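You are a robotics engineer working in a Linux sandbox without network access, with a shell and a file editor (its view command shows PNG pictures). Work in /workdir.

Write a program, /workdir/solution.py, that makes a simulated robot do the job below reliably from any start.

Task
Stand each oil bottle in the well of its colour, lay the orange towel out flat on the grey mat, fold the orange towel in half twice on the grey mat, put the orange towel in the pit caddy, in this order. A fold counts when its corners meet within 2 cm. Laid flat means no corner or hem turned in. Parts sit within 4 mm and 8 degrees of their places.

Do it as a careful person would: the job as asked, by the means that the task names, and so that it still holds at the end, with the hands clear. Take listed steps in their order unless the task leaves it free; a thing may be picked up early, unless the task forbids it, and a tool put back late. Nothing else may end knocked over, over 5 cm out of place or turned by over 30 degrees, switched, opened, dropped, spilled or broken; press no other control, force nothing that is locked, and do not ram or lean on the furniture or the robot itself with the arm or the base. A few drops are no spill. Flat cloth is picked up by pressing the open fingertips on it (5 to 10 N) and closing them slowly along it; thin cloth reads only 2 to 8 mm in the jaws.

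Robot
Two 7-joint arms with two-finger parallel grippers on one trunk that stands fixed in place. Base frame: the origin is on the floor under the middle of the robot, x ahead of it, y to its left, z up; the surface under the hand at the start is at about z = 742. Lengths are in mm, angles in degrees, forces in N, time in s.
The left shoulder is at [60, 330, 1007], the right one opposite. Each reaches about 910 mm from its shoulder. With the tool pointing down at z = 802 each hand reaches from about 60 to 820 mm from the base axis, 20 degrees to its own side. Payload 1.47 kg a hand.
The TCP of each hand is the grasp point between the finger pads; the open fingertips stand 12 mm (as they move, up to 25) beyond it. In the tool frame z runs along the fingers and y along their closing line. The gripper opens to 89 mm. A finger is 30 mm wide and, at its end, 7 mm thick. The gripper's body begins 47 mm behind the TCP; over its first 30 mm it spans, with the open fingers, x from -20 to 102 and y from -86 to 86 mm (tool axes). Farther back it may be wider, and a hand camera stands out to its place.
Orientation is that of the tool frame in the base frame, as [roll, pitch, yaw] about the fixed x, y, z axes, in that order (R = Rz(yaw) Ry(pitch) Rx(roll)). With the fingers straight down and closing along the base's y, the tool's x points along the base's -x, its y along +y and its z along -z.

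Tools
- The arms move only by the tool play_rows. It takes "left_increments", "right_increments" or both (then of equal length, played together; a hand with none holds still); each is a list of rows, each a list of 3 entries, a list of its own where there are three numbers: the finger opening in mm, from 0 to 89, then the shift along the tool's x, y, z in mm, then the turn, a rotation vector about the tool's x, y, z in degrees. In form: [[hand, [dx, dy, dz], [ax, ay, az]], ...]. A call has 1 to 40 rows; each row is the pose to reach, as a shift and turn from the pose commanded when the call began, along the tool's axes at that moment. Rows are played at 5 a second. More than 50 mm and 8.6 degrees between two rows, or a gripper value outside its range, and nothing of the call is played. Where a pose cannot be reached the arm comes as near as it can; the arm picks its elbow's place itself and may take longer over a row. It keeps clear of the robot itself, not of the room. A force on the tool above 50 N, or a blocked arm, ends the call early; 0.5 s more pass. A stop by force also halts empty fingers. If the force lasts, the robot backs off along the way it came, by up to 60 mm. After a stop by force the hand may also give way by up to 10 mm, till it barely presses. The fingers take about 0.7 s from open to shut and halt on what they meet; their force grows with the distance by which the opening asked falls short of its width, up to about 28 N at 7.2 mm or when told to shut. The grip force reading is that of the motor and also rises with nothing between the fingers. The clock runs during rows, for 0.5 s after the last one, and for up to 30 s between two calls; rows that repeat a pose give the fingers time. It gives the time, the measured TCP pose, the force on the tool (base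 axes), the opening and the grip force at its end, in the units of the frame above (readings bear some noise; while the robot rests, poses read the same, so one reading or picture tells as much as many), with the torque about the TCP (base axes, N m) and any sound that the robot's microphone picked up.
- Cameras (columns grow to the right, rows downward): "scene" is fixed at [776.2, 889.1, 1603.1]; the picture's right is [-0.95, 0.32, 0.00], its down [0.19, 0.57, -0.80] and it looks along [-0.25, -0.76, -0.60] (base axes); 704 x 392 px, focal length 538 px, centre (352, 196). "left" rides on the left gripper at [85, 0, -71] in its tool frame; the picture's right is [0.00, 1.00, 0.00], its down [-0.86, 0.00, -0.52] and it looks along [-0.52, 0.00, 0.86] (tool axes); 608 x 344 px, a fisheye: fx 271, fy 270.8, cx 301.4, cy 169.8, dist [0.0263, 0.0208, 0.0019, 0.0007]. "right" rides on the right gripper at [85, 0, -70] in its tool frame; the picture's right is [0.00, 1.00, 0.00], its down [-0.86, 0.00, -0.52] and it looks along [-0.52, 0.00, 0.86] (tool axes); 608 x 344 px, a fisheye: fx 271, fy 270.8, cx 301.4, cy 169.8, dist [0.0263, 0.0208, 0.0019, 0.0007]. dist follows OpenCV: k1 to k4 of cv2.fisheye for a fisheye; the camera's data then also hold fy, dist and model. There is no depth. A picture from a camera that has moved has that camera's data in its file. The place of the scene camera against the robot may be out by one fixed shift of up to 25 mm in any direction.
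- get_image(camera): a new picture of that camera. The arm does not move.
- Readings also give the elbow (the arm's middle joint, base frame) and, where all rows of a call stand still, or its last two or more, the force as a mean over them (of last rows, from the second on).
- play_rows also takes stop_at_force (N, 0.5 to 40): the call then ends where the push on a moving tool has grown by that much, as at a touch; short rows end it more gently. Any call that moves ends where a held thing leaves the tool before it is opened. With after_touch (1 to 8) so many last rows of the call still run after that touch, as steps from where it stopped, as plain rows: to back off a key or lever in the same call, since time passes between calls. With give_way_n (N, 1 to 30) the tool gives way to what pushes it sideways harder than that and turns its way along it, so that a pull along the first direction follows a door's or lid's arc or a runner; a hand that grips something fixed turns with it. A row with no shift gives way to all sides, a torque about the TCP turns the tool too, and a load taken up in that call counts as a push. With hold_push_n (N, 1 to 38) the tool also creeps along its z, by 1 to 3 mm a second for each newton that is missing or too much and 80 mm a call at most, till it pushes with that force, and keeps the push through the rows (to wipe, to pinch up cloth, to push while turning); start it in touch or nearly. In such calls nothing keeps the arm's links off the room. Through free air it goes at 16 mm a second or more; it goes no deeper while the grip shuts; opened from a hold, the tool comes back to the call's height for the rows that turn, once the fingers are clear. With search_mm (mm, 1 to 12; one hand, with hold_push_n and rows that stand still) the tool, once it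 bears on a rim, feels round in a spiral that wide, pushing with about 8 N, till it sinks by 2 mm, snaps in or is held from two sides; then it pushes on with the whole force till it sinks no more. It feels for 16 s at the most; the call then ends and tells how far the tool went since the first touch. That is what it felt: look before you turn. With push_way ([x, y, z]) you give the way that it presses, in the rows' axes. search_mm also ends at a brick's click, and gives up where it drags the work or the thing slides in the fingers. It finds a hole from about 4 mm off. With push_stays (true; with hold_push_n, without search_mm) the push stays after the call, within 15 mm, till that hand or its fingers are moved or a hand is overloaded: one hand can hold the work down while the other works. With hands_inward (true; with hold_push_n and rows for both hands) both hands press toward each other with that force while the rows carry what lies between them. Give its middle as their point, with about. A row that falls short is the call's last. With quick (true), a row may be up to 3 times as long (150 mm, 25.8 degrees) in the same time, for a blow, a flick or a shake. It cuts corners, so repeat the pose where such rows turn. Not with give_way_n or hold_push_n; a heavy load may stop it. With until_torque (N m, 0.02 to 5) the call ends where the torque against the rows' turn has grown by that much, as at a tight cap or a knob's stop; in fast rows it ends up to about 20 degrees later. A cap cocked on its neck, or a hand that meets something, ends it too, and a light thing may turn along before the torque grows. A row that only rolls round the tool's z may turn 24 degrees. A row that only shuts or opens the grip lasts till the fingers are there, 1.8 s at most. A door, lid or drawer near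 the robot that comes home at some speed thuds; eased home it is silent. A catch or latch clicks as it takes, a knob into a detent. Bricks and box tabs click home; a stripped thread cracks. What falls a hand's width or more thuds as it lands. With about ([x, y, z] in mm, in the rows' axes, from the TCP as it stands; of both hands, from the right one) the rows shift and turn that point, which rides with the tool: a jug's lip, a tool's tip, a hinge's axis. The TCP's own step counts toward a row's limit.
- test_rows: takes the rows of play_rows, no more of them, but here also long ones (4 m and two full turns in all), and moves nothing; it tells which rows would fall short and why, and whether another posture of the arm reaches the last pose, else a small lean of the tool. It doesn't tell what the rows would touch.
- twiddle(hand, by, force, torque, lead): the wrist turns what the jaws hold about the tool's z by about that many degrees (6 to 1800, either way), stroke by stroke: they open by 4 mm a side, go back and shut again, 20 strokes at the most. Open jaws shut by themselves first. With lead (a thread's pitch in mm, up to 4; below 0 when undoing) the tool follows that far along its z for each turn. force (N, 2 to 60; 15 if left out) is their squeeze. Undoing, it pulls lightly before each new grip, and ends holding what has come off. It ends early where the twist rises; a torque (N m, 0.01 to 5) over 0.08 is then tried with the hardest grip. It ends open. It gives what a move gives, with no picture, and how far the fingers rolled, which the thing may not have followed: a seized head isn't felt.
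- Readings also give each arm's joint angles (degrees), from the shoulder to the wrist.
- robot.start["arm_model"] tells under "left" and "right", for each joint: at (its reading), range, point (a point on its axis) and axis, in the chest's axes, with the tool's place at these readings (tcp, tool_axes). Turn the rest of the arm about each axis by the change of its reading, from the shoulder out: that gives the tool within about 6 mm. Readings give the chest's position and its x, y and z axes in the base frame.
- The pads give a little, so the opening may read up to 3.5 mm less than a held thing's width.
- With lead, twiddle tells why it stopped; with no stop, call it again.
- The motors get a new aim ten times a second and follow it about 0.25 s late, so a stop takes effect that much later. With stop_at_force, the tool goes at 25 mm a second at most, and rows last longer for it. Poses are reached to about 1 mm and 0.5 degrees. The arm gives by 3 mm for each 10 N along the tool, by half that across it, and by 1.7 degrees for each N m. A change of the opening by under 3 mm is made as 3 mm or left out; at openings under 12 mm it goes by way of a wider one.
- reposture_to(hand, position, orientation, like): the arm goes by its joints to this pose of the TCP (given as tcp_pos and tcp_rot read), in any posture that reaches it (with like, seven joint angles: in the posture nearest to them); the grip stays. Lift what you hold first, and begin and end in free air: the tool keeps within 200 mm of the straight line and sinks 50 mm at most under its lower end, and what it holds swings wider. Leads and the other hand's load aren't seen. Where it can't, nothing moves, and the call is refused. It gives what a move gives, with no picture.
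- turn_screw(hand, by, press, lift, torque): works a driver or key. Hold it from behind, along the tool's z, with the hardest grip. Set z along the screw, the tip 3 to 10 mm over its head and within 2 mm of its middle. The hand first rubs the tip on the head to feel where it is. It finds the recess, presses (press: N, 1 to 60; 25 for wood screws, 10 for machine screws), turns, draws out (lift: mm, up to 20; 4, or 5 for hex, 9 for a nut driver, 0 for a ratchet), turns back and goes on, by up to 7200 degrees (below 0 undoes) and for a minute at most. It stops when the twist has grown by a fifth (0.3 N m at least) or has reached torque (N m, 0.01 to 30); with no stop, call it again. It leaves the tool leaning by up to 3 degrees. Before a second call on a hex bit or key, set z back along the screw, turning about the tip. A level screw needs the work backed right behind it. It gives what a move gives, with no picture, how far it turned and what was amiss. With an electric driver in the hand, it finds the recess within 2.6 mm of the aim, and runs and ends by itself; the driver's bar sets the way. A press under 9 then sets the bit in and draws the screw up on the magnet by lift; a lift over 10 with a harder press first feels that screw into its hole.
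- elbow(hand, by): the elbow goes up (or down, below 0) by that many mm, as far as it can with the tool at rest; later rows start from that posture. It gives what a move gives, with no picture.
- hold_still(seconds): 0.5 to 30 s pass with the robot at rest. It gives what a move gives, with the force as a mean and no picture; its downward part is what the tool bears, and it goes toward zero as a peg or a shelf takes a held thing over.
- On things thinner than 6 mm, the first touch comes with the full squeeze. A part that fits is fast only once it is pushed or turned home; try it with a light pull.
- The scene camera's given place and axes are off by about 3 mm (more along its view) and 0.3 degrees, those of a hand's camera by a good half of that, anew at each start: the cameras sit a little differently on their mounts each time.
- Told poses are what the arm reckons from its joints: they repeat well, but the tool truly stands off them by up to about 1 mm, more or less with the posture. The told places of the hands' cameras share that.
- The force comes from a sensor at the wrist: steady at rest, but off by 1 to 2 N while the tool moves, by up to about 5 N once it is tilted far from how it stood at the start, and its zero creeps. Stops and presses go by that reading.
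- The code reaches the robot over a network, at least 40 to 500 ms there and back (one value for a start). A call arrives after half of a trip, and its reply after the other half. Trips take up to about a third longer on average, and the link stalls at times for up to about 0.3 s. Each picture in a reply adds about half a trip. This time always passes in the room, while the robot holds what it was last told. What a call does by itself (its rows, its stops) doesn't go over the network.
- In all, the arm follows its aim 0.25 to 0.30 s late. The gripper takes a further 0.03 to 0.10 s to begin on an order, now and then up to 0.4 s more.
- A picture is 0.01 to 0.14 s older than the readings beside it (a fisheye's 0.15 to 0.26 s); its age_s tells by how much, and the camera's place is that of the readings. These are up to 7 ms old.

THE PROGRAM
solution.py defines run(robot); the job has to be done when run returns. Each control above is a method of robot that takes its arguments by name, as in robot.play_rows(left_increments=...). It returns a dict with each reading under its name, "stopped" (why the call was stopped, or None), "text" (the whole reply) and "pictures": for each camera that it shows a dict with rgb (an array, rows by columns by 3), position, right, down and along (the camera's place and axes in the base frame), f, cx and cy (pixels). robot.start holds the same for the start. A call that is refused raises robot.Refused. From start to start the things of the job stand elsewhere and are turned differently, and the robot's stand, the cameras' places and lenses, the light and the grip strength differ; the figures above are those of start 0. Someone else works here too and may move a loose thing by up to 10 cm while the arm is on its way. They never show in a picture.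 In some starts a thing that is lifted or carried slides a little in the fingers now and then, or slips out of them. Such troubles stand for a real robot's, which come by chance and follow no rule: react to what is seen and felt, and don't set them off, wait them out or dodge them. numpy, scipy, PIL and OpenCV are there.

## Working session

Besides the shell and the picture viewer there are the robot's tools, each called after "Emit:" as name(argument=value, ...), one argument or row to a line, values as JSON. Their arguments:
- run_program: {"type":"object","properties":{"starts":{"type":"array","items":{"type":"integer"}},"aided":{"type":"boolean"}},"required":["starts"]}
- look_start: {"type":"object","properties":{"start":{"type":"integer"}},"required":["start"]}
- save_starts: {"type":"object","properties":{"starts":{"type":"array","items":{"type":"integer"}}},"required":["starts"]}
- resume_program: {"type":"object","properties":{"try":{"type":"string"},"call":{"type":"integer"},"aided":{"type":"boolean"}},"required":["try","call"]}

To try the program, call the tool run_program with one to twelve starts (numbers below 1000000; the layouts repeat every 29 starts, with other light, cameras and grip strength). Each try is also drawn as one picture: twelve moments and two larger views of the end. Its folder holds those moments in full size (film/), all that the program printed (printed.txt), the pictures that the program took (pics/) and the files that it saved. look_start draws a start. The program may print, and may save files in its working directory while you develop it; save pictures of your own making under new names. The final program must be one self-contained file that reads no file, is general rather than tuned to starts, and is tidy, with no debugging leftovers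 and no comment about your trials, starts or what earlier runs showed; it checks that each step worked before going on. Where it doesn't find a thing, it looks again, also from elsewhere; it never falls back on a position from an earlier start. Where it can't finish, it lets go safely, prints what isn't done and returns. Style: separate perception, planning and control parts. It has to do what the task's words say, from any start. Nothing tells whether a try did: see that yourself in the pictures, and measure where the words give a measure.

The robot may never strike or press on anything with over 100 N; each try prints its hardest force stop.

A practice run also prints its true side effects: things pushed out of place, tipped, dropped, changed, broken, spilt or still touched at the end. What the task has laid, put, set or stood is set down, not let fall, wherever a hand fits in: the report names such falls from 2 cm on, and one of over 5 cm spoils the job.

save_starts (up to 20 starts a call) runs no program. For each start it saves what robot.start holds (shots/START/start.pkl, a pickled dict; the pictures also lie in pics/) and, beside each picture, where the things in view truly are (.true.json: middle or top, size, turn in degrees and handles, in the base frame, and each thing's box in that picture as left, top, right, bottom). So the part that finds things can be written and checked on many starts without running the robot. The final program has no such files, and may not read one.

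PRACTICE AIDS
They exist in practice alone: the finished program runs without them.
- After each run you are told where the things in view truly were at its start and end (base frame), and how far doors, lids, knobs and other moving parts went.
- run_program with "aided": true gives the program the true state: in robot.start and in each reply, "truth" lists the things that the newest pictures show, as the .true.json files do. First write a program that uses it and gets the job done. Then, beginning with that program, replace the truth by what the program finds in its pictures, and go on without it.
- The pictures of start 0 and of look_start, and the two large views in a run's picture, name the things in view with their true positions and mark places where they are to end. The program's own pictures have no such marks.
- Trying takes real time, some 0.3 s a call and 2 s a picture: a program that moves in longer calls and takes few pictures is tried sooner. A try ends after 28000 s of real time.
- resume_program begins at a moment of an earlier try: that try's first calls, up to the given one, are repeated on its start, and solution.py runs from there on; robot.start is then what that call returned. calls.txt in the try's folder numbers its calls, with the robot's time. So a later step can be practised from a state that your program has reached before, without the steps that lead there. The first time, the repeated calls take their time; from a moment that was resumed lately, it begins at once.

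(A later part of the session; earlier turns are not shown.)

View /workdir/pics/m.png

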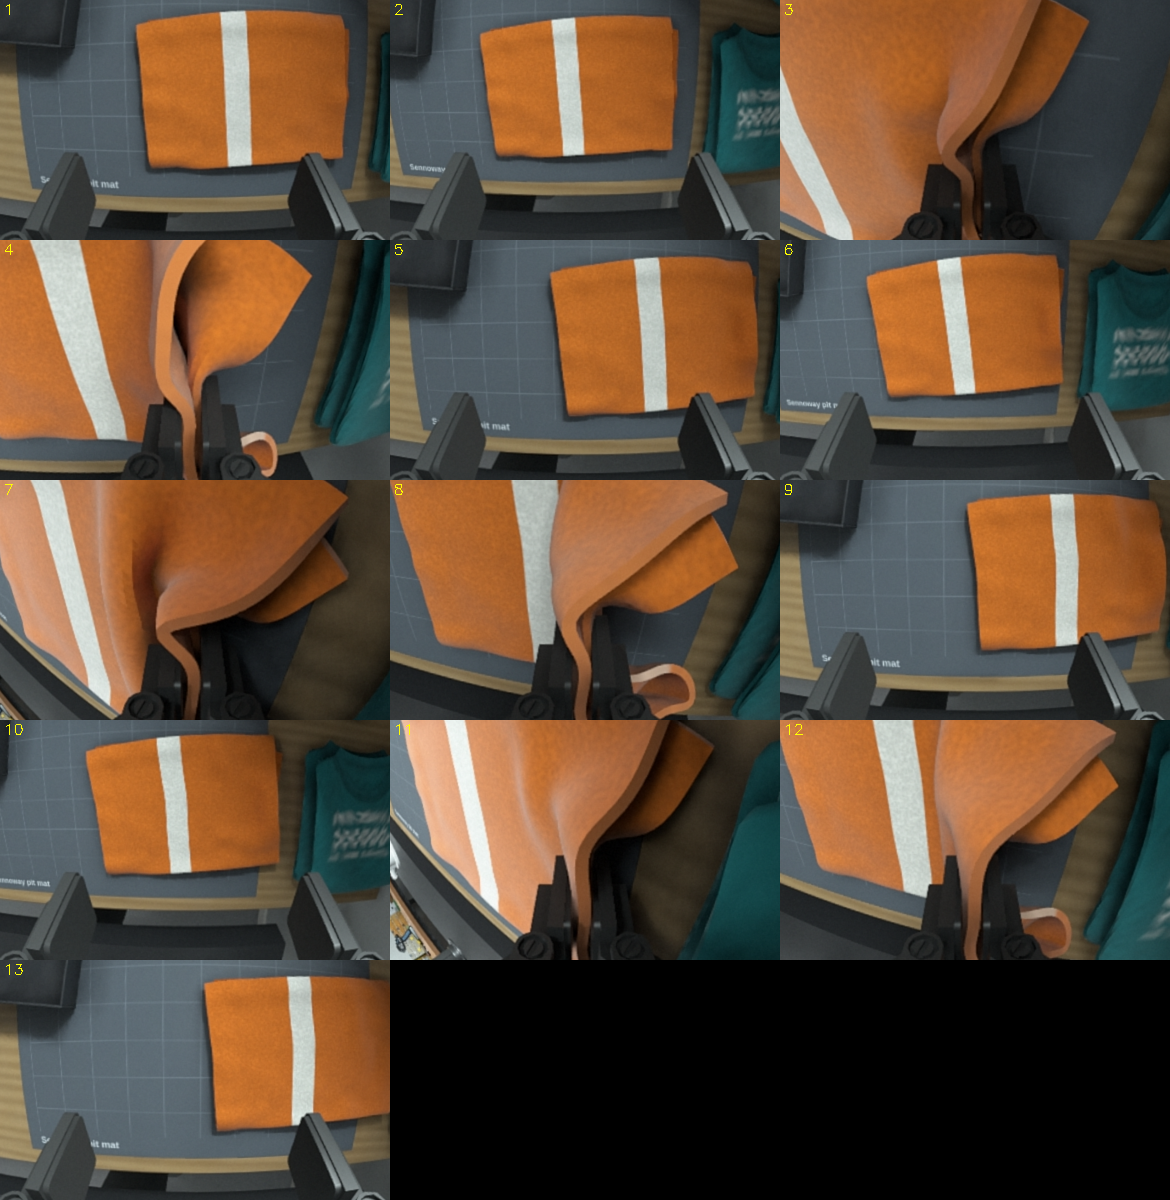

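```bash
cd /workdir; wc -l src/*.py dev/*.py; cat src/a_base.py src/b_see.py
```

```text
   131 src/a_base.py
   254 src/b_see.py
   196 src/b_see2.py
   122 src/c_plan.py
   300 src/c_plan2.py
   108 src/c_plan3.py
   113 src/d_ctl.py
   178 src/e_bottles.py
   229 src/e_towel.py
    17 dev/an1.py
    17 dev/an2.py
    10 dev/an3.py
    11 dev/cap.py
    13 dev/cap2.py
    17 dev/chk_b.py
    22 dev/chk_b2.py
    19 dev/chk_c.py
    16 dev/chk_f.py
    10 dev/chk_l.py
     7 dev/chk_p.py
    14 dev/chk_s.py
    10 dev/chk_t.py
    15 dev/chk_w.py
    56 dev/ctl0.py
   161 dev/ctl1.py
    10 dev/data.py
    12 dev/dry.py
    18 dev/e1.py
    16 dev/e10.py
    18 dev/e11.py
    17 dev/e12.py
     8 dev/e13.py
     9 dev/e14.py
    17 dev/e15.py
    17 dev/e16.py
    18 dev/e17.py
    17 dev/e2.py
    34 dev/e20.py
    40 dev/e21.py
    30 dev/e3.py
     9 dev/e30.py
    36 dev/e31.py
    39 dev/e32.py
    12 dev/e33.py
     6 dev/e34.py
    29 dev/e35.py
    34 dev/e36.py
    27 dev/e4.py
    20 dev/e40.py
    22 dev/e41.py
    25 dev/e42.py
    26 dev/e43.py
     6 dev/e45.py
    28 dev/e46.py
    25 dev/e48.py
    28 dev/e5.py
    32 dev/e50.py
    33 dev/e51.py
    35 dev/e52.py
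    28 dev/e53.py
    59 dev/e55.py
    33 dev/e56.py
     7 dev/e57.py
    20 dev/e58.py
    13 dev/e59.py
    37 dev/e6.py
    25 dev/e60.py
    10 dev/e61.py
    31 dev/e7.py
    23 dev/e8.py
    20 dev/e9.py
     6 dev/elb.py
     8 dev/ends.py
     8 dev/film.py
    15 dev/heaps.py
    41 dev/hook.py
    10 dev/lastn.py
    24 dev/lay.py
     1 dev/p.py
     9 dev/pk.py
    15 dev/pl.py
    10 dev/raw.py
    13 dev/room.py
    13 dev/rooms.py
    15 dev/seq.py
    24 dev/show.py
    12 dev/sq.py
    16 dev/sw.py
     6 dev/tab.py
    19 dev/tint.py
    17 dev/tips.py
     7 dev/vp.py
    26 dev/wide.py
    29 dev/x2.py
    38 dev/x_common.py
    13 dev/zoom.py
  3500 total
"""Stands the oil bottles in their wells, spreads and folds the towel, and puts it in the caddy.

The file has five parts: geometry, perception, planning, control and the steps of the job.
Lengths are in mm, angles in degrees, forces in N; places are in the robot's base frame.
"""
from collections import namedtuple
from contextlib import suppress
from itertools import combinations, permutations, product

import cv2
import numpy as np
from scipy.spatial.transform import Rotation

# The robot
HANDS = ("left", "right")
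SHOULDER = {"left": np.array([60.0, 330.0, 1007.0]), "right": np.array([60.0, -330.0, 1007.0])}
WRIST_TO_TCP = 247.0
WRIST_OFFSET = 76.0
FULL_STRETCH = 640.0            # shoulder to wrist, with the elbow not quite straight
EASY_STRETCH = 625.0
ELBOW_ROOM = 300.0              # a wrist nearer to its shoulder drives the elbow back
CAMERA_IN_TOOL = np.array([85.0, 0.0, -71.0])
CLEAR_VIEW = 21.0               # from the tool's z to the middle of what the fingers leave free
TIP = 25.0                      # how far the nearly shut fingertips stand beyond the TCP
OPEN = 89.0

# The things
TABLE = 742.0
HUES = {"red": 4.0, "yellow": 54.0, "green": 135.0, "blue": 218.0, "purple": 279.0}
RIM = 776.5                     # height of the rings on the wells
WELL_PITCH = 35.5
WELLS_TO_TRAY = 135.0           # from the row of wells to the middle of the tray
CADDY_SIZE = (274.0, 184.0)
WELLS_TO_MIDDLE = 115.0
FLOOR = 744.5                   # floor of the tray and of the wells
BOTTLE_RADIUS = 13.0
BOTTLE_HEIGHT = 95.0
CAP_HEIGHT = 78.0               # middle of the cap over the bottle's foot
GRIP_HEIGHT = 66.0              # TCP over the foot of a held bottle
FOOT_HIDDEN = 1.3               # the foot's rounded edge looks this much farther off than it is
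MAT_SIZE = np.array([494.0, 474.0])
TOWEL_LENGTH, TOWEL_WIDTH = 372.0, 257.0
CARRY = 1135.0                  # height of fingertips that carry the hanging towel
FRONT = 45.0                    # how far behind the mat's front edge the towel is laid
WIDE_HOLD = 285.0               # hands farther apart than this don't hold a short hem
DIAGONAL_HOLD = 348.0           # nor, beyond this, a long one
RIGHT_LIMIT = -260.0            # other things lie to the right of this, from the mat's middle
MARGIN = 3.0                    # the towel's outline looks this much larger than it is
PACKET = np.array([194.0, 136.0])       # the towel, folded twice
BESIDE = 9.0                    # from an edge to the finger that is set down beside it
TRAIL_SLANT = 30.0
TRAIL_SKEW = 25.0


# ======================================================================================
# Geometry
# ======================================================================================

Pose = namedtuple("Pose", "pos yaw lean grip")
Pose.__doc__ = """A pose of a hand: the tool points down with its camera toward the heading
`yaw`; then the fingers swing out along the level vector `lean`, by its length in degrees."""


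def pose_at(xy, z, yaw, grip, lean=(0.0, 0.0)):
    return Pose(np.array([xy[0], xy[1], z], float), float(yaw), np.array(lean, float), float(grip))


def norm(v):
    return float(np.linalg.norm(v))


def unit(v):
    return np.asarray(v, float) / max(norm(v), 1e-9)


def wrap(angle):
    return (angle + 180.0) % 360.0 - 180.0


def heading(v):
    return float(np.degrees(np.arctan2(v[1], v[0])))


def way(angle):
    return np.array([np.cos(np.radians(angle)), np.sin(np.radians(angle))])


def left_of(v):
    return np.array([-v[1], v[0]])


def swing(lean):
    return Rotation.from_rotvec([lean[1], -lean[0], 0.0], degrees=True)


def rotation(pose):
    return swing(pose.lean) * Rotation.from_euler("xyz", [180.0, 0.0, pose.yaw], degrees=True)


def pose_from(position, turn, grip):
    axis = turn.apply([0.0, 0.0, 1.0])
    lean = unit(axis[:2]) * np.degrees(np.arctan2(norm(axis[:2]), -axis[2]))
    yaw = heading((swing(lean).inv() * turn).apply([1.0, 0.0, 0.0]))
    return Pose(np.array(position, float), yaw, lean, grip)


def fingertip(pose):
    return pose.pos + rotation(pose).apply([0.0, 0.0, TIP])


def by_fingertip(pose):
    """The pose that has its fingertips where the given one has its TCP."""
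    return pose._replace(pos=2 * pose.pos - fingertip(pose))


def shifted(pose, xy=(0.0, 0.0), z=0.0):
    return pose._replace(pos=pose.pos + [xy[0], xy[1], z])


def project(picture, points):
    """Pixels (column, row) at which a hand camera shows points of the base frame."""
    d = np.asarray(points, float) - picture["position"]
    x, y, z = d @ picture["right"], d @ picture["down"], d @ picture["along"]
    r = np.maximum(np.hypot(x, y), 1e-9)
    angle = np.arctan2(r, z)
    k, a2 = picture["dist"], angle * angle
    scale = angle * (1 + a2 * (k[0] + a2 * (k[1] + a2 * (k[2] + a2 * k[3])))) / r
    return np.stack([picture["cx"] + picture["f"] * x * scale,
                     picture["cy"] + picture["fy"] * y * scale], -1)


# ======================================================================================
# Perception
# ======================================================================================

def gripper_mask(picture, tool):
    """Pixels that the hand's own fingers and body may cover."""
    half = tool.grip / 2
    reach = TIP - 13.0 * (tool.grip / OPEN) ** 3
    boxes = [((-22, 24), (-70, 70), (-75, -50))]
    for side in (-1, 1):
        boxes.append(((-17, 17), (side * (half - 3), side * (half + 12)), (-25, reach + 3)))
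        boxes.append(((-17, 19), (side * (half - 3), side * (half + 24)), (-50, reach - 32)))
    mask = np.zeros(picture["rgb"].shape[:2], np.uint8)
    for xs, ys, zs in boxes:
        points = [(x, y, z) for x in xs for y in np.linspace(*ys, 5) for z in zs]
        pixels = project(picture, tool.pos + rotation(tool).apply(points))
        cv2.fillConvexPoly(mask, cv2.convexHull(np.int32(np.clip(pixels, -2000, 2000))), 1)
    return mask


def sample(picture, points):
    """Colours (0 to 1) at a grid of points, and where the camera really sees them."""
    pixels = project(picture, points).astype(np.float32)
    columns, rows = pixels[..., 0], pixels[..., 1]
    rgb = cv2.remap(picture["rgb"], columns, rows, cv2.INTER_LINEAR).astype(np.float32) / 255
    seen = cv2.remap(1 - picture["covered"], columns, rows, cv2.INTER_NEAREST) > 0
    seen &= np.hypot(columns - picture["cx"], rows - picture["cy"]) < 1.13 * picture["f"]
    return rgb, seen


class Plan:
    """A picture laid out on a level plane; rows run along x and columns along y."""

    def __init__(self, picture, middle, half, z, step):
        self.step, self.z = step, z
        half = np.broadcast_to(half, 2)
        self.origin = np.asarray(middle, float)[:2] - half
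        x, y = np.meshgrid(*[o + np.arange(0, 2 * h + step / 2, step)
                             for o, h in zip(self.origin, half)], indexing="ij")
        self.xy = np.dstack([x, y])
        self.rgb, self.seen = sample(picture, np.dstack([x, y, np.full_like(x, z)]))
        self.hue, self.saturation, self.value = cv2.split(cv2.cvtColor(self.rgb, cv2.COLOR_RGB2HSV))

    def place(self, row, column):
        return self.origin + self.step * np.array([row, column], float)

    def at(self, layer, xy):
        """Values of a layer at places; 0 off the plan."""
        index = (np.asarray(xy, float).reshape(1, -1, 2) - self.origin) / self.step
        index = index.astype(np.float32)
        values = cv2.remap(np.float32(layer), index[..., 1], index[..., 0], cv2.INTER_LINEAR)
        return values.reshape(np.shape(xy)[:-1])

    def disc(self, radius):
        size = 2 * int(round(radius / self.step)) + 1
        return cv2.getStructuringElement(cv2.MORPH_ELLIPSE, (size, size))

    def coloured(self, colour):
        least = 0.55 if colour == "yellow" else 0.38
        width = 11.0 if colour in ("red", "yellow") else 22.0
        return ((np.abs(wrap(self.hue - HUES[colour])) < width) & (self.saturation > least)
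                & (self.value > 0.06) & self.seen)


def circle(radius, count=24):
    return radius * np.array([way(a) for a in np.arange(count) * 360.0 / count])


# -------------------------------------------------------------------- bottles and caddy

Ring = namedtuple("Ring", "xy colour")


def band_kernel(step, inner, outer, facing=0.0, span=180.0):
    """Averages over a ring, or over its arc within `span` of a heading."""
    size = int(np.ceil(outer / step)) + 1
    x, y = np.mgrid[-size:size + 1, -size:size + 1] * step
    r = np.hypot(x, y)
    kernel = np.clip((outer - r) / step + 0.5, 0, 1) * np.clip((r - inner) / step + 0.5, 0, 1)
    kernel *= np.abs(wrap(np.degrees(np.arctan2(y, x)) - facing)) <= span
    return np.float32(kernel / kernel.sum())


def fit_circle(plan, layer, near, slack, high, low, facing=0.0, span=180.0):
    """The centre round which a layer is high between one pair of radii and low between another,
    and by how much."""
    fit = (cv2.filter2D(layer, -1, band_kernel(plan.step, *high, facing, span))
           - cv2.filter2D(layer, -1, band_kernel(plan.step, *low, facing, span)))
    fit[np.linalg.norm(plan.xy - near, axis=2) > slack] = -1.0
    weight = np.maximum(fit - 0.93 * fit.max(), 0)
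    if not weight.any():
        return near, 0.0
    return (plan.xy * weight[..., None]).sum((0, 1)) / weight.sum(), float(fit.max())


def centre_ring(picture, xy):
    """The exact middle of a bright ring round a dark hole that lies near xy."""
    plan = Plan(picture, xy, 24.0, RIM, 0.4)
    value = np.minimum(plan.value, np.percentile(plan.at(plan.value, xy + circle(15.3)), 60))
    return fit_circle(plan, value, xy, 5.0, (14.0, 16.6), (10.0, 12.6))[0]


def miss_of_foot(picture, foot, well, colour):
    """How far a held bottle, just over its well, has to move to line up with it.

    Its foot and the ring are measured in one picture, so the camera's own errors cancel.
    """
    facing = heading(picture["position"][:2] - well)
    plan = Plan(picture, foot, 30.0, foot[2], 0.3)
    white = plan.rgb.min(2)
    white = np.minimum(white / max(np.median(plan.at(white, foot[:2] + circle(5.0))), 0.05), 0.8)
    foot, edge = fit_circle(plan, white, foot[:2], 10.0, (11.5, 13.0), (13.0, 14.5), facing, 75.0)
    plan = Plan(picture, well, 28.0, RIM, 0.3)
    paint = np.float32(plan.saturation * plan.value * (np.abs(wrap(plan.hue - HUES[colour])) < 25))
    ring, clear = fit_circle(plan, paint, well, 6.0, (15.2, 17.0), (17.0, 18.8), facing, 70.0)
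    if edge < 0.15:
        return None
    dbg('   foot',r1(foot),'ring',r1(ring-well),round(edge,2),round(clear,2))
    return (ring if clear > 0.03 else well) - foot + FOOT_HIDDEN * way(facing + 180.0)


def find_rings(picture, middle, half):
    """Empty wells. A ring that glare has bleached comes without a colour."""
    plan = Plan(picture, middle, half, RIM, 1.25)
    shade = np.log(plan.value + 0.04)
    arcs = np.sort([cv2.filter2D(shade, -1, band_kernel(plan.step, 14.0, 16.6, facing, 22.5))
                    for facing in range(0, 360, 45)], axis=0)
    contrast = arcs[:3].mean(0) - cv2.filter2D(shade, -1, band_kernel(plan.step, -1.0, 11.5))
    contrast *= cv2.erode(np.uint8(plan.seen), plan.disc(12.0))
    peaks = (contrast > 0.6) & (contrast == cv2.dilate(contrast, plan.disc(14.0)))
    masks = {colour: plan.coloured(colour) for colour in HUES}
    rings = []
    for xy in plan.xy[peaks][np.argsort(-contrast[peaks])][:12]:
        xy = centre_ring(picture, xy)
        share = {c: plan.at(mask, xy + circle(15.3)).mean() for c, mask in masks.items()}
        colour = max(share, key=share.get)
        rings.append(Ring(xy, colour if share[colour] > 0.35 else None))
    return rings


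def find_standing(picture, middle, half):
    """Places of upright bottles by colour: a coloured cap on a white shoulder."""
    plan = Plan(picture, middle, half, FLOOR + CAP_HEIGHT, 0.8)
    found = {}
    for colour in HUES:
        mask = cv2.morphologyEx(np.uint8(plan.coloured(colour)), cv2.MORPH_CLOSE, plan.disc(1.0))
        mask = cv2.morphologyEx(mask, cv2.MORPH_OPEN, plan.disc(5.5))
        count, labels, stats, _ = cv2.connectedComponentsWithStats(mask)
        palest = 0.33
        for label in range(1, count):
            if not 170 < stats[label, cv2.CC_STAT_AREA] * plan.step ** 2 < 480:
                continue
            depth = cv2.distanceTransform(np.uint8(labels == label), cv2.DIST_L2, 5)
            depth = cv2.GaussianBlur(depth, (0, 0), 1.5)
            xy = plan.xy[depth > 0.85 * depth.max()].mean(0)
            facing = heading(picture["position"][:2] - xy)
            shoulder = [[*(xy + 12.0 * way(facing + a)), FLOOR + z]
                        for a in (-40, -20, 0, 20, 40) for z in (58.0, 63.0)]
            rgb, _ = sample(picture, np.array([shoulder]))
            tint = np.median(1 - rgb.min(2) / (rgb.max(2) + 1e-3))
            bright = np.median(rgb.max(2)) > 0.5 * plan.at(plan.value, xy + circle(5.0, 8)).mean()
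            if tint < palest and bright and plan.at(plan.seen, xy + circle(11.0)).mean() > 0.8:
                palest, found[colour] = tint, xy
    return found


class Caddy(namedtuple("Caddy", "middle row side order")):
    """`middle` is the middle well, `row` the direction in which the wells follow `order`,
    and `side` says whether the tray lies to the left (1) or right (-1) of that direction."""

    @property
    def inward(self):
        return self.side * left_of(self.row)

    @property
    def tray(self):
        return self.middle + WELLS_TO_TRAY * self.inward

    def well(self, colour):
        return self.middle + (self.order.index(colour) - 2) * WELL_PITCH * self.row

    def outline(self, margin=0.0):
        centre = self.middle + WELLS_TO_MIDDLE * self.inward
        long, short = np.array(CADDY_SIZE) / 2 + margin
        return np.array([centre + a * long * self.inward + b * short * self.row
                         for a, b in ((-1, -1), (-1, 1), (1, 1), (1, -1))])

    def distance(self, xy):
        """How far a place lies outside the caddy; below 0 inside it."""
        return -cv2.pointPolygonTest(np.float32(self.outline()), (float(xy[0]), float(xy[1])), True)


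def fit_row(places, indices):
    """Middle and direction of the row of wells through places with known numbers."""
    places, along = np.array(places), (np.array(indices) - 2.0) * WELL_PITCH
    row = unit((along - along.mean()) @ (places - places.mean(0)))
    return places.mean(0) - along.mean() * row, row


def find_row(rings):
    """Five rings in a row at the wells' pitch, in their order."""
    for first, last in combinations(rings, 2):
        if abs(norm(last.xy - first.xy) - 4 * WELL_PITCH) < 7:
            wanted = np.linspace(first.xy, last.xy, 5)
            row = [min(rings, key=lambda ring: norm(ring.xy - xy)) for xy in wanted]
            if all(norm(ring.xy - xy) < 3.5 for ring, xy in zip(row, wanted)):
                return row
    return None


def read_caddy(picture, row):
    """The caddy from its five empty wells; None if their colours can't be told."""
    named = [ring.colour for ring in row if ring.colour]
    if len(set(named)) < max(4, len(named)):
        return None
    spare = [colour for colour in HUES if colour not in named]
    order = tuple(ring.colour or spare[0] for ring in row)
    middle, direction = fit_row([ring.xy for ring in row], range(5))
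    plan = Plan(picture, middle, 280.0, RIM - 10, 2.0)

    def wall_brightness(caddy):
        corners = caddy.outline(-3.0)
        walls = np.concatenate([np.linspace(corners[a], corners[b], 30)[6:]
                                for a, b in ((0, 3), (1, 2))])
        seen = plan.at(plan.seen, walls) > 0.9
        return np.median(plan.at(plan.value, walls)[seen]) if seen.sum() > 8 else 1.0

    return min((Caddy(middle, direction, side, order) for side in (1, -1)), key=wall_brightness)


def refit_caddy(caddy, rings, bottles):
    """A known caddy's new place, from its empty wells and the bottles in the others."""
    marks = [(ring.xy, ring.colour) for ring in rings] + [(xy, c) for c, xy in bottles.items()]
    named = [(xy, caddy.order.index(colour)) for xy, colour in marks if colour]
    trials = [caddy]
    for (a, i), (b, j) in combinations(named, 2):
        if i != j and abs(norm(a - b) - abs(i - j) * WELL_PITCH) < 5:
            middle, row = fit_row([a, b], [i, j])
            trials.append(caddy._replace(middle=middle, row=row))
    best = []
    for trial in trials:
        hits = {}
        for xy, colour in marks:
            for index, name in enumerate(caddy.order):
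                if colour in (name, None) and norm(xy - trial.well(name)) < 5:
                    hits.setdefault(index, xy)
        if len(hits) > len(best):
            best = hits
    if len(best) < 3:
        return None
    middle, row = fit_row(list(best.values()), list(best))
    return caddy._replace(middle=middle, row=row)
```

```bash
cd /workdir; cat src/b_see2.py src/c_plan.py
```

```text
# ------------------------------------------------------------------------ mat and towel

class Mat(namedtuple("Mat", "middle out")):
    """`out` runs along the mat's sides, away from the robot."""

    @property
    def left(self):
        return left_of(self.out)

    def place(self, depth, side):
        """The place `depth` behind the mat's front edge and `side` to the left of its middle."""
        return self.middle + (depth - MAT_SIZE[0] / 2) * self.out + side * self.left

    def depth(self, xy):
        return (xy - self.middle) @ self.out + MAT_SIZE[0] / 2

    def side(self, xy):
        return (xy - self.middle) @ self.left

    def margin(self, points):
        """How far the outermost of some points lies inside the mat."""
        offsets = np.abs((np.asarray(points) - self.middle) @ np.transpose([self.out, self.left]))
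        return float((MAT_SIZE / 2 - offsets).min())


def find_mat(picture, middle):
    """The rectangle of the mat's size that is grey inside its edge and wood outside it."""
    plan = Plan(picture, middle, 600.0, TABLE, 3.0)
    red, _, blue = cv2.split(plan.rgb)
    warmth = np.clip(((red - blue) / (red + blue + 0.02) - 0.06) / 0.06, -1, 1) * plan.seen
    grid = np.dstack(np.mgrid[-122:123, -122:123] * plan.step)
    best, mat = 0.3, None
    for angle in range(-44, 45, 2):
        axes = np.transpose([way(angle), way(angle + 90)])
        beyond = (np.abs(grid @ axes) - MAT_SIZE / 2).max(2)
        outside, inside = (beyond > 0) & (beyond < 15), (beyond < 0) & (beyond > -15)
        kernel = np.float32(outside / outside.sum() - inside / inside.sum()) / 2
        fit = cv2.filter2D(np.float32(warmth), -1, kernel, borderType=cv2.BORDER_CONSTANT)
        if fit.max() > best:
            best = fit.max()
            mat = Mat(plan.place(*np.unravel_index(fit.argmax(), fit.shape)), way(angle))
    return mat


Tip = namedtuple("Tip", "xy inward angle to_stripe index")
Edge = namedtuple("Edge", "length bulge stripe_off stripe_slant")
Edge.__doc__ = """A piece of the outline: how far it strays from its chord, how far from its middle
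the stripe runs into it, and by how many degrees the stripe is out of square there."""


class Box(namedtuple("Box", "middle out depth width")):
    def place(self, depth, side):
        """The place so far behind the middle and to the left of it."""
        return self.middle + depth * self.out + side * left_of(self.out)

    @property
    def corners(self):
        return np.array([self.place(a * self.depth / 2, b * self.width / 2)
                         for a, b in ((-1, 1), (-1, -1), (1, -1), (1, 1))])


def fit_line(points):
    """A point on the line through points, and its direction."""
    return points.mean(0), np.linalg.svd(points - points.mean(0), full_matrices=False)[2][0]


def crossing(a, b):
    return a[0] + a[1] * (left_of(b[1]) @ (b[0] - a[0])) / (left_of(b[1]) @ a[1])


class Cloth:
    """The towel's outline, counterclockwise with a point every PITCH mm."""

    PITCH = 2.0

    def __init__(self, plan, mask, white):
        contour = max(cv2.findContours(mask, cv2.RETR_EXTERNAL, cv2.CHAIN_APPROX_NONE)[0], key=len)
        points = plan.origin + plan.step * contour[:, 0, ::-1]
        points = np.mean([np.roll(points, k, 0) for k in range(-2, 3)], axis=0)
        if cv2.contourArea(np.float32(points), True) < 0:
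            points = points[::-1]
        run = np.cumsum(np.linalg.norm(points - np.roll(points, 1, 0), axis=1))
        marks = np.arange(run[0], run[-1], self.PITCH)
        self.outline = np.transpose([np.interp(marks, run, column) for column in points.T])
        self.area = cv2.contourArea(np.float32(self.outline))
        self.spread = self.area / (TOWEL_LENGTH * TOWEL_WIDTH)
        self.middle = plan.xy[mask > 0].mean(0)
        tangent = np.roll(self.outline, -3, 0) - np.roll(self.outline, 3, 0)
        normal = tangent[:, ::-1] * [-1, 1] / np.linalg.norm(tangent, axis=1)[:, None].clip(1e-6)
        self.stripe = plan.xy[cv2.erode(np.uint8(white), plan.disc(3.0)) > 0]
        self.whole = plan.at(plan.seen, self.outline - 5.0 * normal).min() > 0.5

    def run(self, first, last):
        """Indices of the outline from one index to another."""
        count = len(self.outline)
        return (first + np.arange((last - first) % count + 1)) % count

    def tips(self):
        """The corners of the outline, in their order along it."""
        ahead = np.roll(self.outline, -11, 0) - self.outline
        behind = np.roll(self.outline, 11, 0) - self.outline
        angles = np.degrees(np.arctan2(behind[:, 1], behind[:, 0])
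                            - np.arctan2(ahead[:, 1], ahead[:, 0])) % 360
        least = np.min([np.roll(angles, k) for k in range(-9, 10)], axis=0)
        return [Tip(self.outline[i], unit(unit(ahead[i]) + unit(behind[i])), angles[i],
                    np.linalg.norm(self.stripe - self.outline[i], axis=1).min(initial=200.0), i)
                for i in np.flatnonzero((angles == least) & (angles < 145))]

    def edge(self, first, second):
        """Describes the outline between two tips, taken the shorter way round."""
        points = self.outline[min(self.run(first.index, second.index),
                                  self.run(second.index, first.index), key=len)]
        along, length = unit(second.xy - first.xy), norm(second.xy - first.xy)
        bulge = np.abs((points - first.xy) @ left_of(along)).max()
        gaps = np.linalg.norm(self.stripe[:, None] - points[::3], axis=2).min(1, initial=99.0)
        if not (gaps < 8.0).any():
            return Edge(length, bulge, None, None)
        end = np.median(self.stripe[gaps < 8.0], axis=0)
        near = self.stripe[np.linalg.norm(self.stripe - end, axis=1) < 70.0]
        slant = np.degrees(np.arcsin(min(abs(unit(near.mean(0) - end) @ along), 1.0)))
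        return Edge(length, bulge, (end - first.xy) @ along - length / 2, slant)

    def lengthwise(self, a, b):
        """How nearly (0 to 1) the stripe runs along the line between two places; 0 if it hardly shows."""
        if len(self.stripe) < 300:
            return 0.0
        middle, along = fit_line(self.stripe)
        spreads = ((self.stripe - middle) @ np.transpose([along, left_of(along)])).std(0)
        return float(along @ unit(a - b)) ** 2 if spreads[0] > max(30.0, 2.2 * spreads[1]) else 0.0

    def is_flat(self):
        """Whether the outline has the towel's full size and four square corners."""
        box = self.box(way(0.0))
        tips = np.array([tip.xy for tip in self.tips() if tip.angle < 120.0] or [self.middle])
        gaps = np.linalg.norm(tips[:, None] - box.corners, axis=2).min(0)
        return (self.spread > 0.965 and gaps.max() < 24.0 and max(box.depth, box.width) > TOWEL_LENGTH
                and min(box.depth, box.width) > TOWEL_WIDTH - 7.0)

    def corners(self, box):
        """Where the lines along the four sides meet: near left, near right, far right, far left."""
        ends, lines = box.corners, []
        for start, end in zip(ends, np.roll(ends, -1, 0)):
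            along, across = ((self.outline - start) @ axis for axis in (unit(end - start), left_of(unit(end - start))))
            lines.append(fit_line(self.outline[(np.abs(along / norm(end - start) - 0.5) < 0.36) & (np.abs(across) < 40.0)]))
        return np.array([crossing(lines[k - 1], lines[k]) for k in range(4)])

    def stack(self, out):
        """The packet's outermost point toward its far left corner, and the direction of its long sides."""
        box = self.box(out)
        near_left, _, far_right, far_left = self.corners(box)
        out = unit(unit(far_left - near_left) + left_of(unit(far_right - far_left)) + box.out)
        outward = way(heading(out) + 45.0)
        corner = far_left - 5.0 * left_of(out)
        return corner + (((self.outline - corner) @ outward).max() - MARGIN) * outward, out

    def reach(self, xy, direction):
        """How far the outline lies from a place inside it."""
        along, beside = ((self.outline - xy) @ axis for axis in (direction, left_of(direction)))
        return float(np.median(along[(along > 0.0) & (np.abs(beside) < 20.0)]))

    def box(self, out):
        """The least rectangle round the outline; its `out` is the side nearest to that given."""
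        angle = cv2.minAreaRect(np.float32(self.outline))[2]
        out = max((way(angle + 90 * k) for k in range(4)), key=lambda side: side @ out)
        axes = np.array([out, left_of(out)])
        low, high = np.percentile(self.outline @ axes.T, [2, 98], axis=0)
        return Box((low + high) / 2 @ axes, out, *(high - low))


def find_towel(picture, middle, z=TABLE + 4.0):
    """The largest orange patch, with the white stripe that runs through it."""
    plan = Plan(picture, middle, 480.0, z, 1.25)
    red, green, _ = cv2.split(plan.rgb)
    tint = cv2.GaussianBlur((red - green) / (red + green + 0.04), (0, 0), 0.8)
    vivid = (tint > 0.175) & (plan.saturation > 0.55) & plan.seen
    core = np.uint8(vivid & (np.abs(plan.hue - 23.0) < 9.0))
    core = cv2.morphologyEx(core, cv2.MORPH_OPEN, plan.disc(4.0))
    count, labels = cv2.connectedComponents(cv2.dilate(core, plan.disc(22.0)))
    areas = np.bincount(labels[core > 0], minlength=count) * plan.step ** 2
    reds = np.bincount(labels[vivid & (np.abs(wrap(plan.hue)) < 8.0)], minlength=count)
    areas[reds * plan.step ** 2 > 0.15 * areas] = 0.0        # the tape gun's roll has a red hub
    if areas.max() < 9000.0:
        return None
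    near = labels == areas.argmax()
    core = near & (core > 0)
    orange = near & (tint > 0.62 * np.median(tint[core])) & (plan.hue > 8.0) & (plan.hue < 40.0)
    orange = cv2.morphologyEx(np.uint8(orange & plan.seen), cv2.MORPH_OPEN, plan.disc(2.5))
    between = cv2.morphologyEx(orange, cv2.MORPH_CLOSE, plan.disc(45.0)) > 0
    level = cv2.blur(green * core, (91, 91)) / cv2.blur(np.float32(core), (91, 91)).clip(1e-3)
    pale = plan.saturation < 0.3
    beside = np.uint8(pale & (green > 1.6 * level)) & cv2.dilate(orange, plan.disc(34.0))
    white = (between & pale & (green > 1.25 * level)) | (cv2.morphologyEx(beside, cv2.MORPH_OPEN, plan.disc(2.5)) > 0)
    mask = cv2.morphologyEx(orange | np.uint8(white), cv2.MORPH_CLOSE, plan.disc(4.0))
    return Cloth(plan, mask, white)


# ======================================================================================
# Planning
# ======================================================================================

def bearing(hand, xy):
    """Heading from a hand's shoulder to a place."""
    return heading(np.asarray(xy)[:2] - SHOULDER[hand][:2])


def roll(hand, pose):
    """About the angle of the wrist's last joint; 0 with the camera away from the shoulder."""
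    return wrap(pose.yaw - bearing(hand, pose.pos))


def wrist_of(hand, pose):
    """The way from the shoulder to the wrist, and the tool's z."""
    axis = rotation(pose).apply([0.0, 0.0, 1.0])
    return pose.pos - WRIST_TO_TCP * axis - SHOULDER[hand], axis


def stretch(hand, pose):
    """How far the arm has to reach for a pose."""
    wrist, axis = wrist_of(hand, pose)
    return float(np.hypot(wrist @ axis, norm(np.cross(wrist, axis)) - WRIST_OFFSET))


def strain(hand, pose):
    """By how much the wrist is too far from the shoulder or too near to it."""
    return max(stretch(hand, pose) - EASY_STRETCH, ELBOW_ROOM - norm(wrist_of(hand, pose)[0][:2]), 0.0)


def easiest(hand, poses):
    """The first of some poses that doesn't strain the arm, or else the one that does so least."""
    strained = []
    for pose in poses:
        if not strain(hand, pose):
            return pose
        strained.append(pose)
    return min(strained, key=lambda pose: strain(hand, pose))


def within_reach(hand, pose):
    """Brings the fingertips to a pose's place, swung out or in just as far as the arm needs."""
    outward = way(bearing(hand, pose.pos))
    return easiest(hand, (by_fingertip(pose._replace(lean=pose.lean + extra * outward))
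                          for extra in sorted(range(-36, 61, 3), key=abs)))


def drawn_in(hand, pose, limit=FULL_STRETCH):
    """The pose, moved toward the shoulder just as far as the arm needs."""
    inward = -way(bearing(hand, pose.pos))
    while stretch(hand, pose) > limit:
        pose = shifted(pose, 3.0 * inward)
    return pose


def view_pose(hand, xy, height, yaw=None):
    """Puts the hand's camera over a place on the table, or as nearly over it as it gets."""
    outward = bearing(hand, xy)
    yaw = outward if yaw is None else yaw

    def tilted(extra):
        pose = pose_at(xy, TABLE, yaw, OPEN, CLEAR_VIEW * way(yaw) + extra * way(outward))
        ray = rotation(pose).apply([*way(CLEAR_VIEW) @ [[0.0, 0.0, 1.0], [-1.0, 0.0, 0.0]]])
        return pose._replace(pos=pose.pos + ray * height / ray[2] - rotation(pose).apply(CAMERA_IN_TOOL))

    return drawn_in(hand, easiest(hand, map(tilted, sorted(range(-20, 50, 2), key=abs))), EASY_STRETCH)


def rest_pose(hand):
    return pose_at((520.0, 400.0) if hand == "left" else (400.0, -450.0), 1080.0, 0.0, OPEN)


def blend(hand, a, b, share):
    """The pose part of the way from a to b; the wrist never rolls through its far side."""
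    turn = roll(hand, b) - roll(hand, a) + wrap(bearing(hand, b.pos) - bearing(hand, a.pos))
    return Pose(a.pos + (b.pos - a.pos) * share, a.yaw + turn * share,
                a.lean + (b.lean - a.lean) * share, a.grip + (b.grip - a.grip) * share)


def rows_needed(hand, a, b, step):
    turn = blend(hand, a, b, 1.0).yaw - a.yaw
    slant = np.radians(max(norm(a.lean), norm(b.lean)))
    angle = np.hypot(turn, norm(b.lean - a.lean)) * (1 + 0.35 * slant)
    return int(np.ceil(max(norm(b.pos - a.pos) / step, angle / 7.8, 1.0)))


# ------------------------------------------------------------------------------ bottles

BottleGrasp = namedtuple("BottleGrasp", "hand pitch pick_yaw place_yaw")
OVER_BOTTLES = BOTTLE_HEIGHT + 8.0      # lift that takes a held bottle over the others


def bottle_pose(grasp, xy, yaw, lift, grip):
    """The pose that holds an upright bottle `lift` above the caddy's floor."""
    z = FLOOR + GRIP_HEIGHT + lift + 0.1 * grasp.pitch
    return pose_at(xy, z, yaw, grip, grasp.pitch * way(yaw))


def plan_bottle(caddy, bottle, colour, hands=HANDS):
    """The most upright way to carry a bottle to its well.

    At the well the fingers have to close across the row, to pass the bottles beside it.
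    """
    well, best = caddy.well(colour), None
    for hand in hands:
        for pitch in range(0, 46, 5):
            for skew in (0, -10, 10, -20, 20):
                for turn in (0.0, 180.0):
                    yaw = heading(caddy.row) + turn + skew
                    wrist = abs(wrap(yaw - bearing(hand, well)))
                    grasp = BottleGrasp(hand, pitch, bearing(hand, bottle) if pitch else yaw, yaw)
                    need = max(stretch(hand, bottle_pose(grasp, xy, y, OVER_BOTTLES, 0))
                               for xy, y in ((bottle, grasp.pick_yaw), (well, yaw)))
                    cost = (pitch + 0.7 * abs(skew) + 0.05 * wrist + 0.5 * max(wrist - 110, 0)
                            + 0.2 * max(need - EASY_STRETCH, 0) + 5 * max(need - FULL_STRETCH, 0)
                            + (12 if hand == "right" else 0))
                    if best is None or cost < best[0]:
                        best = cost, grasp
    return best[1]
```

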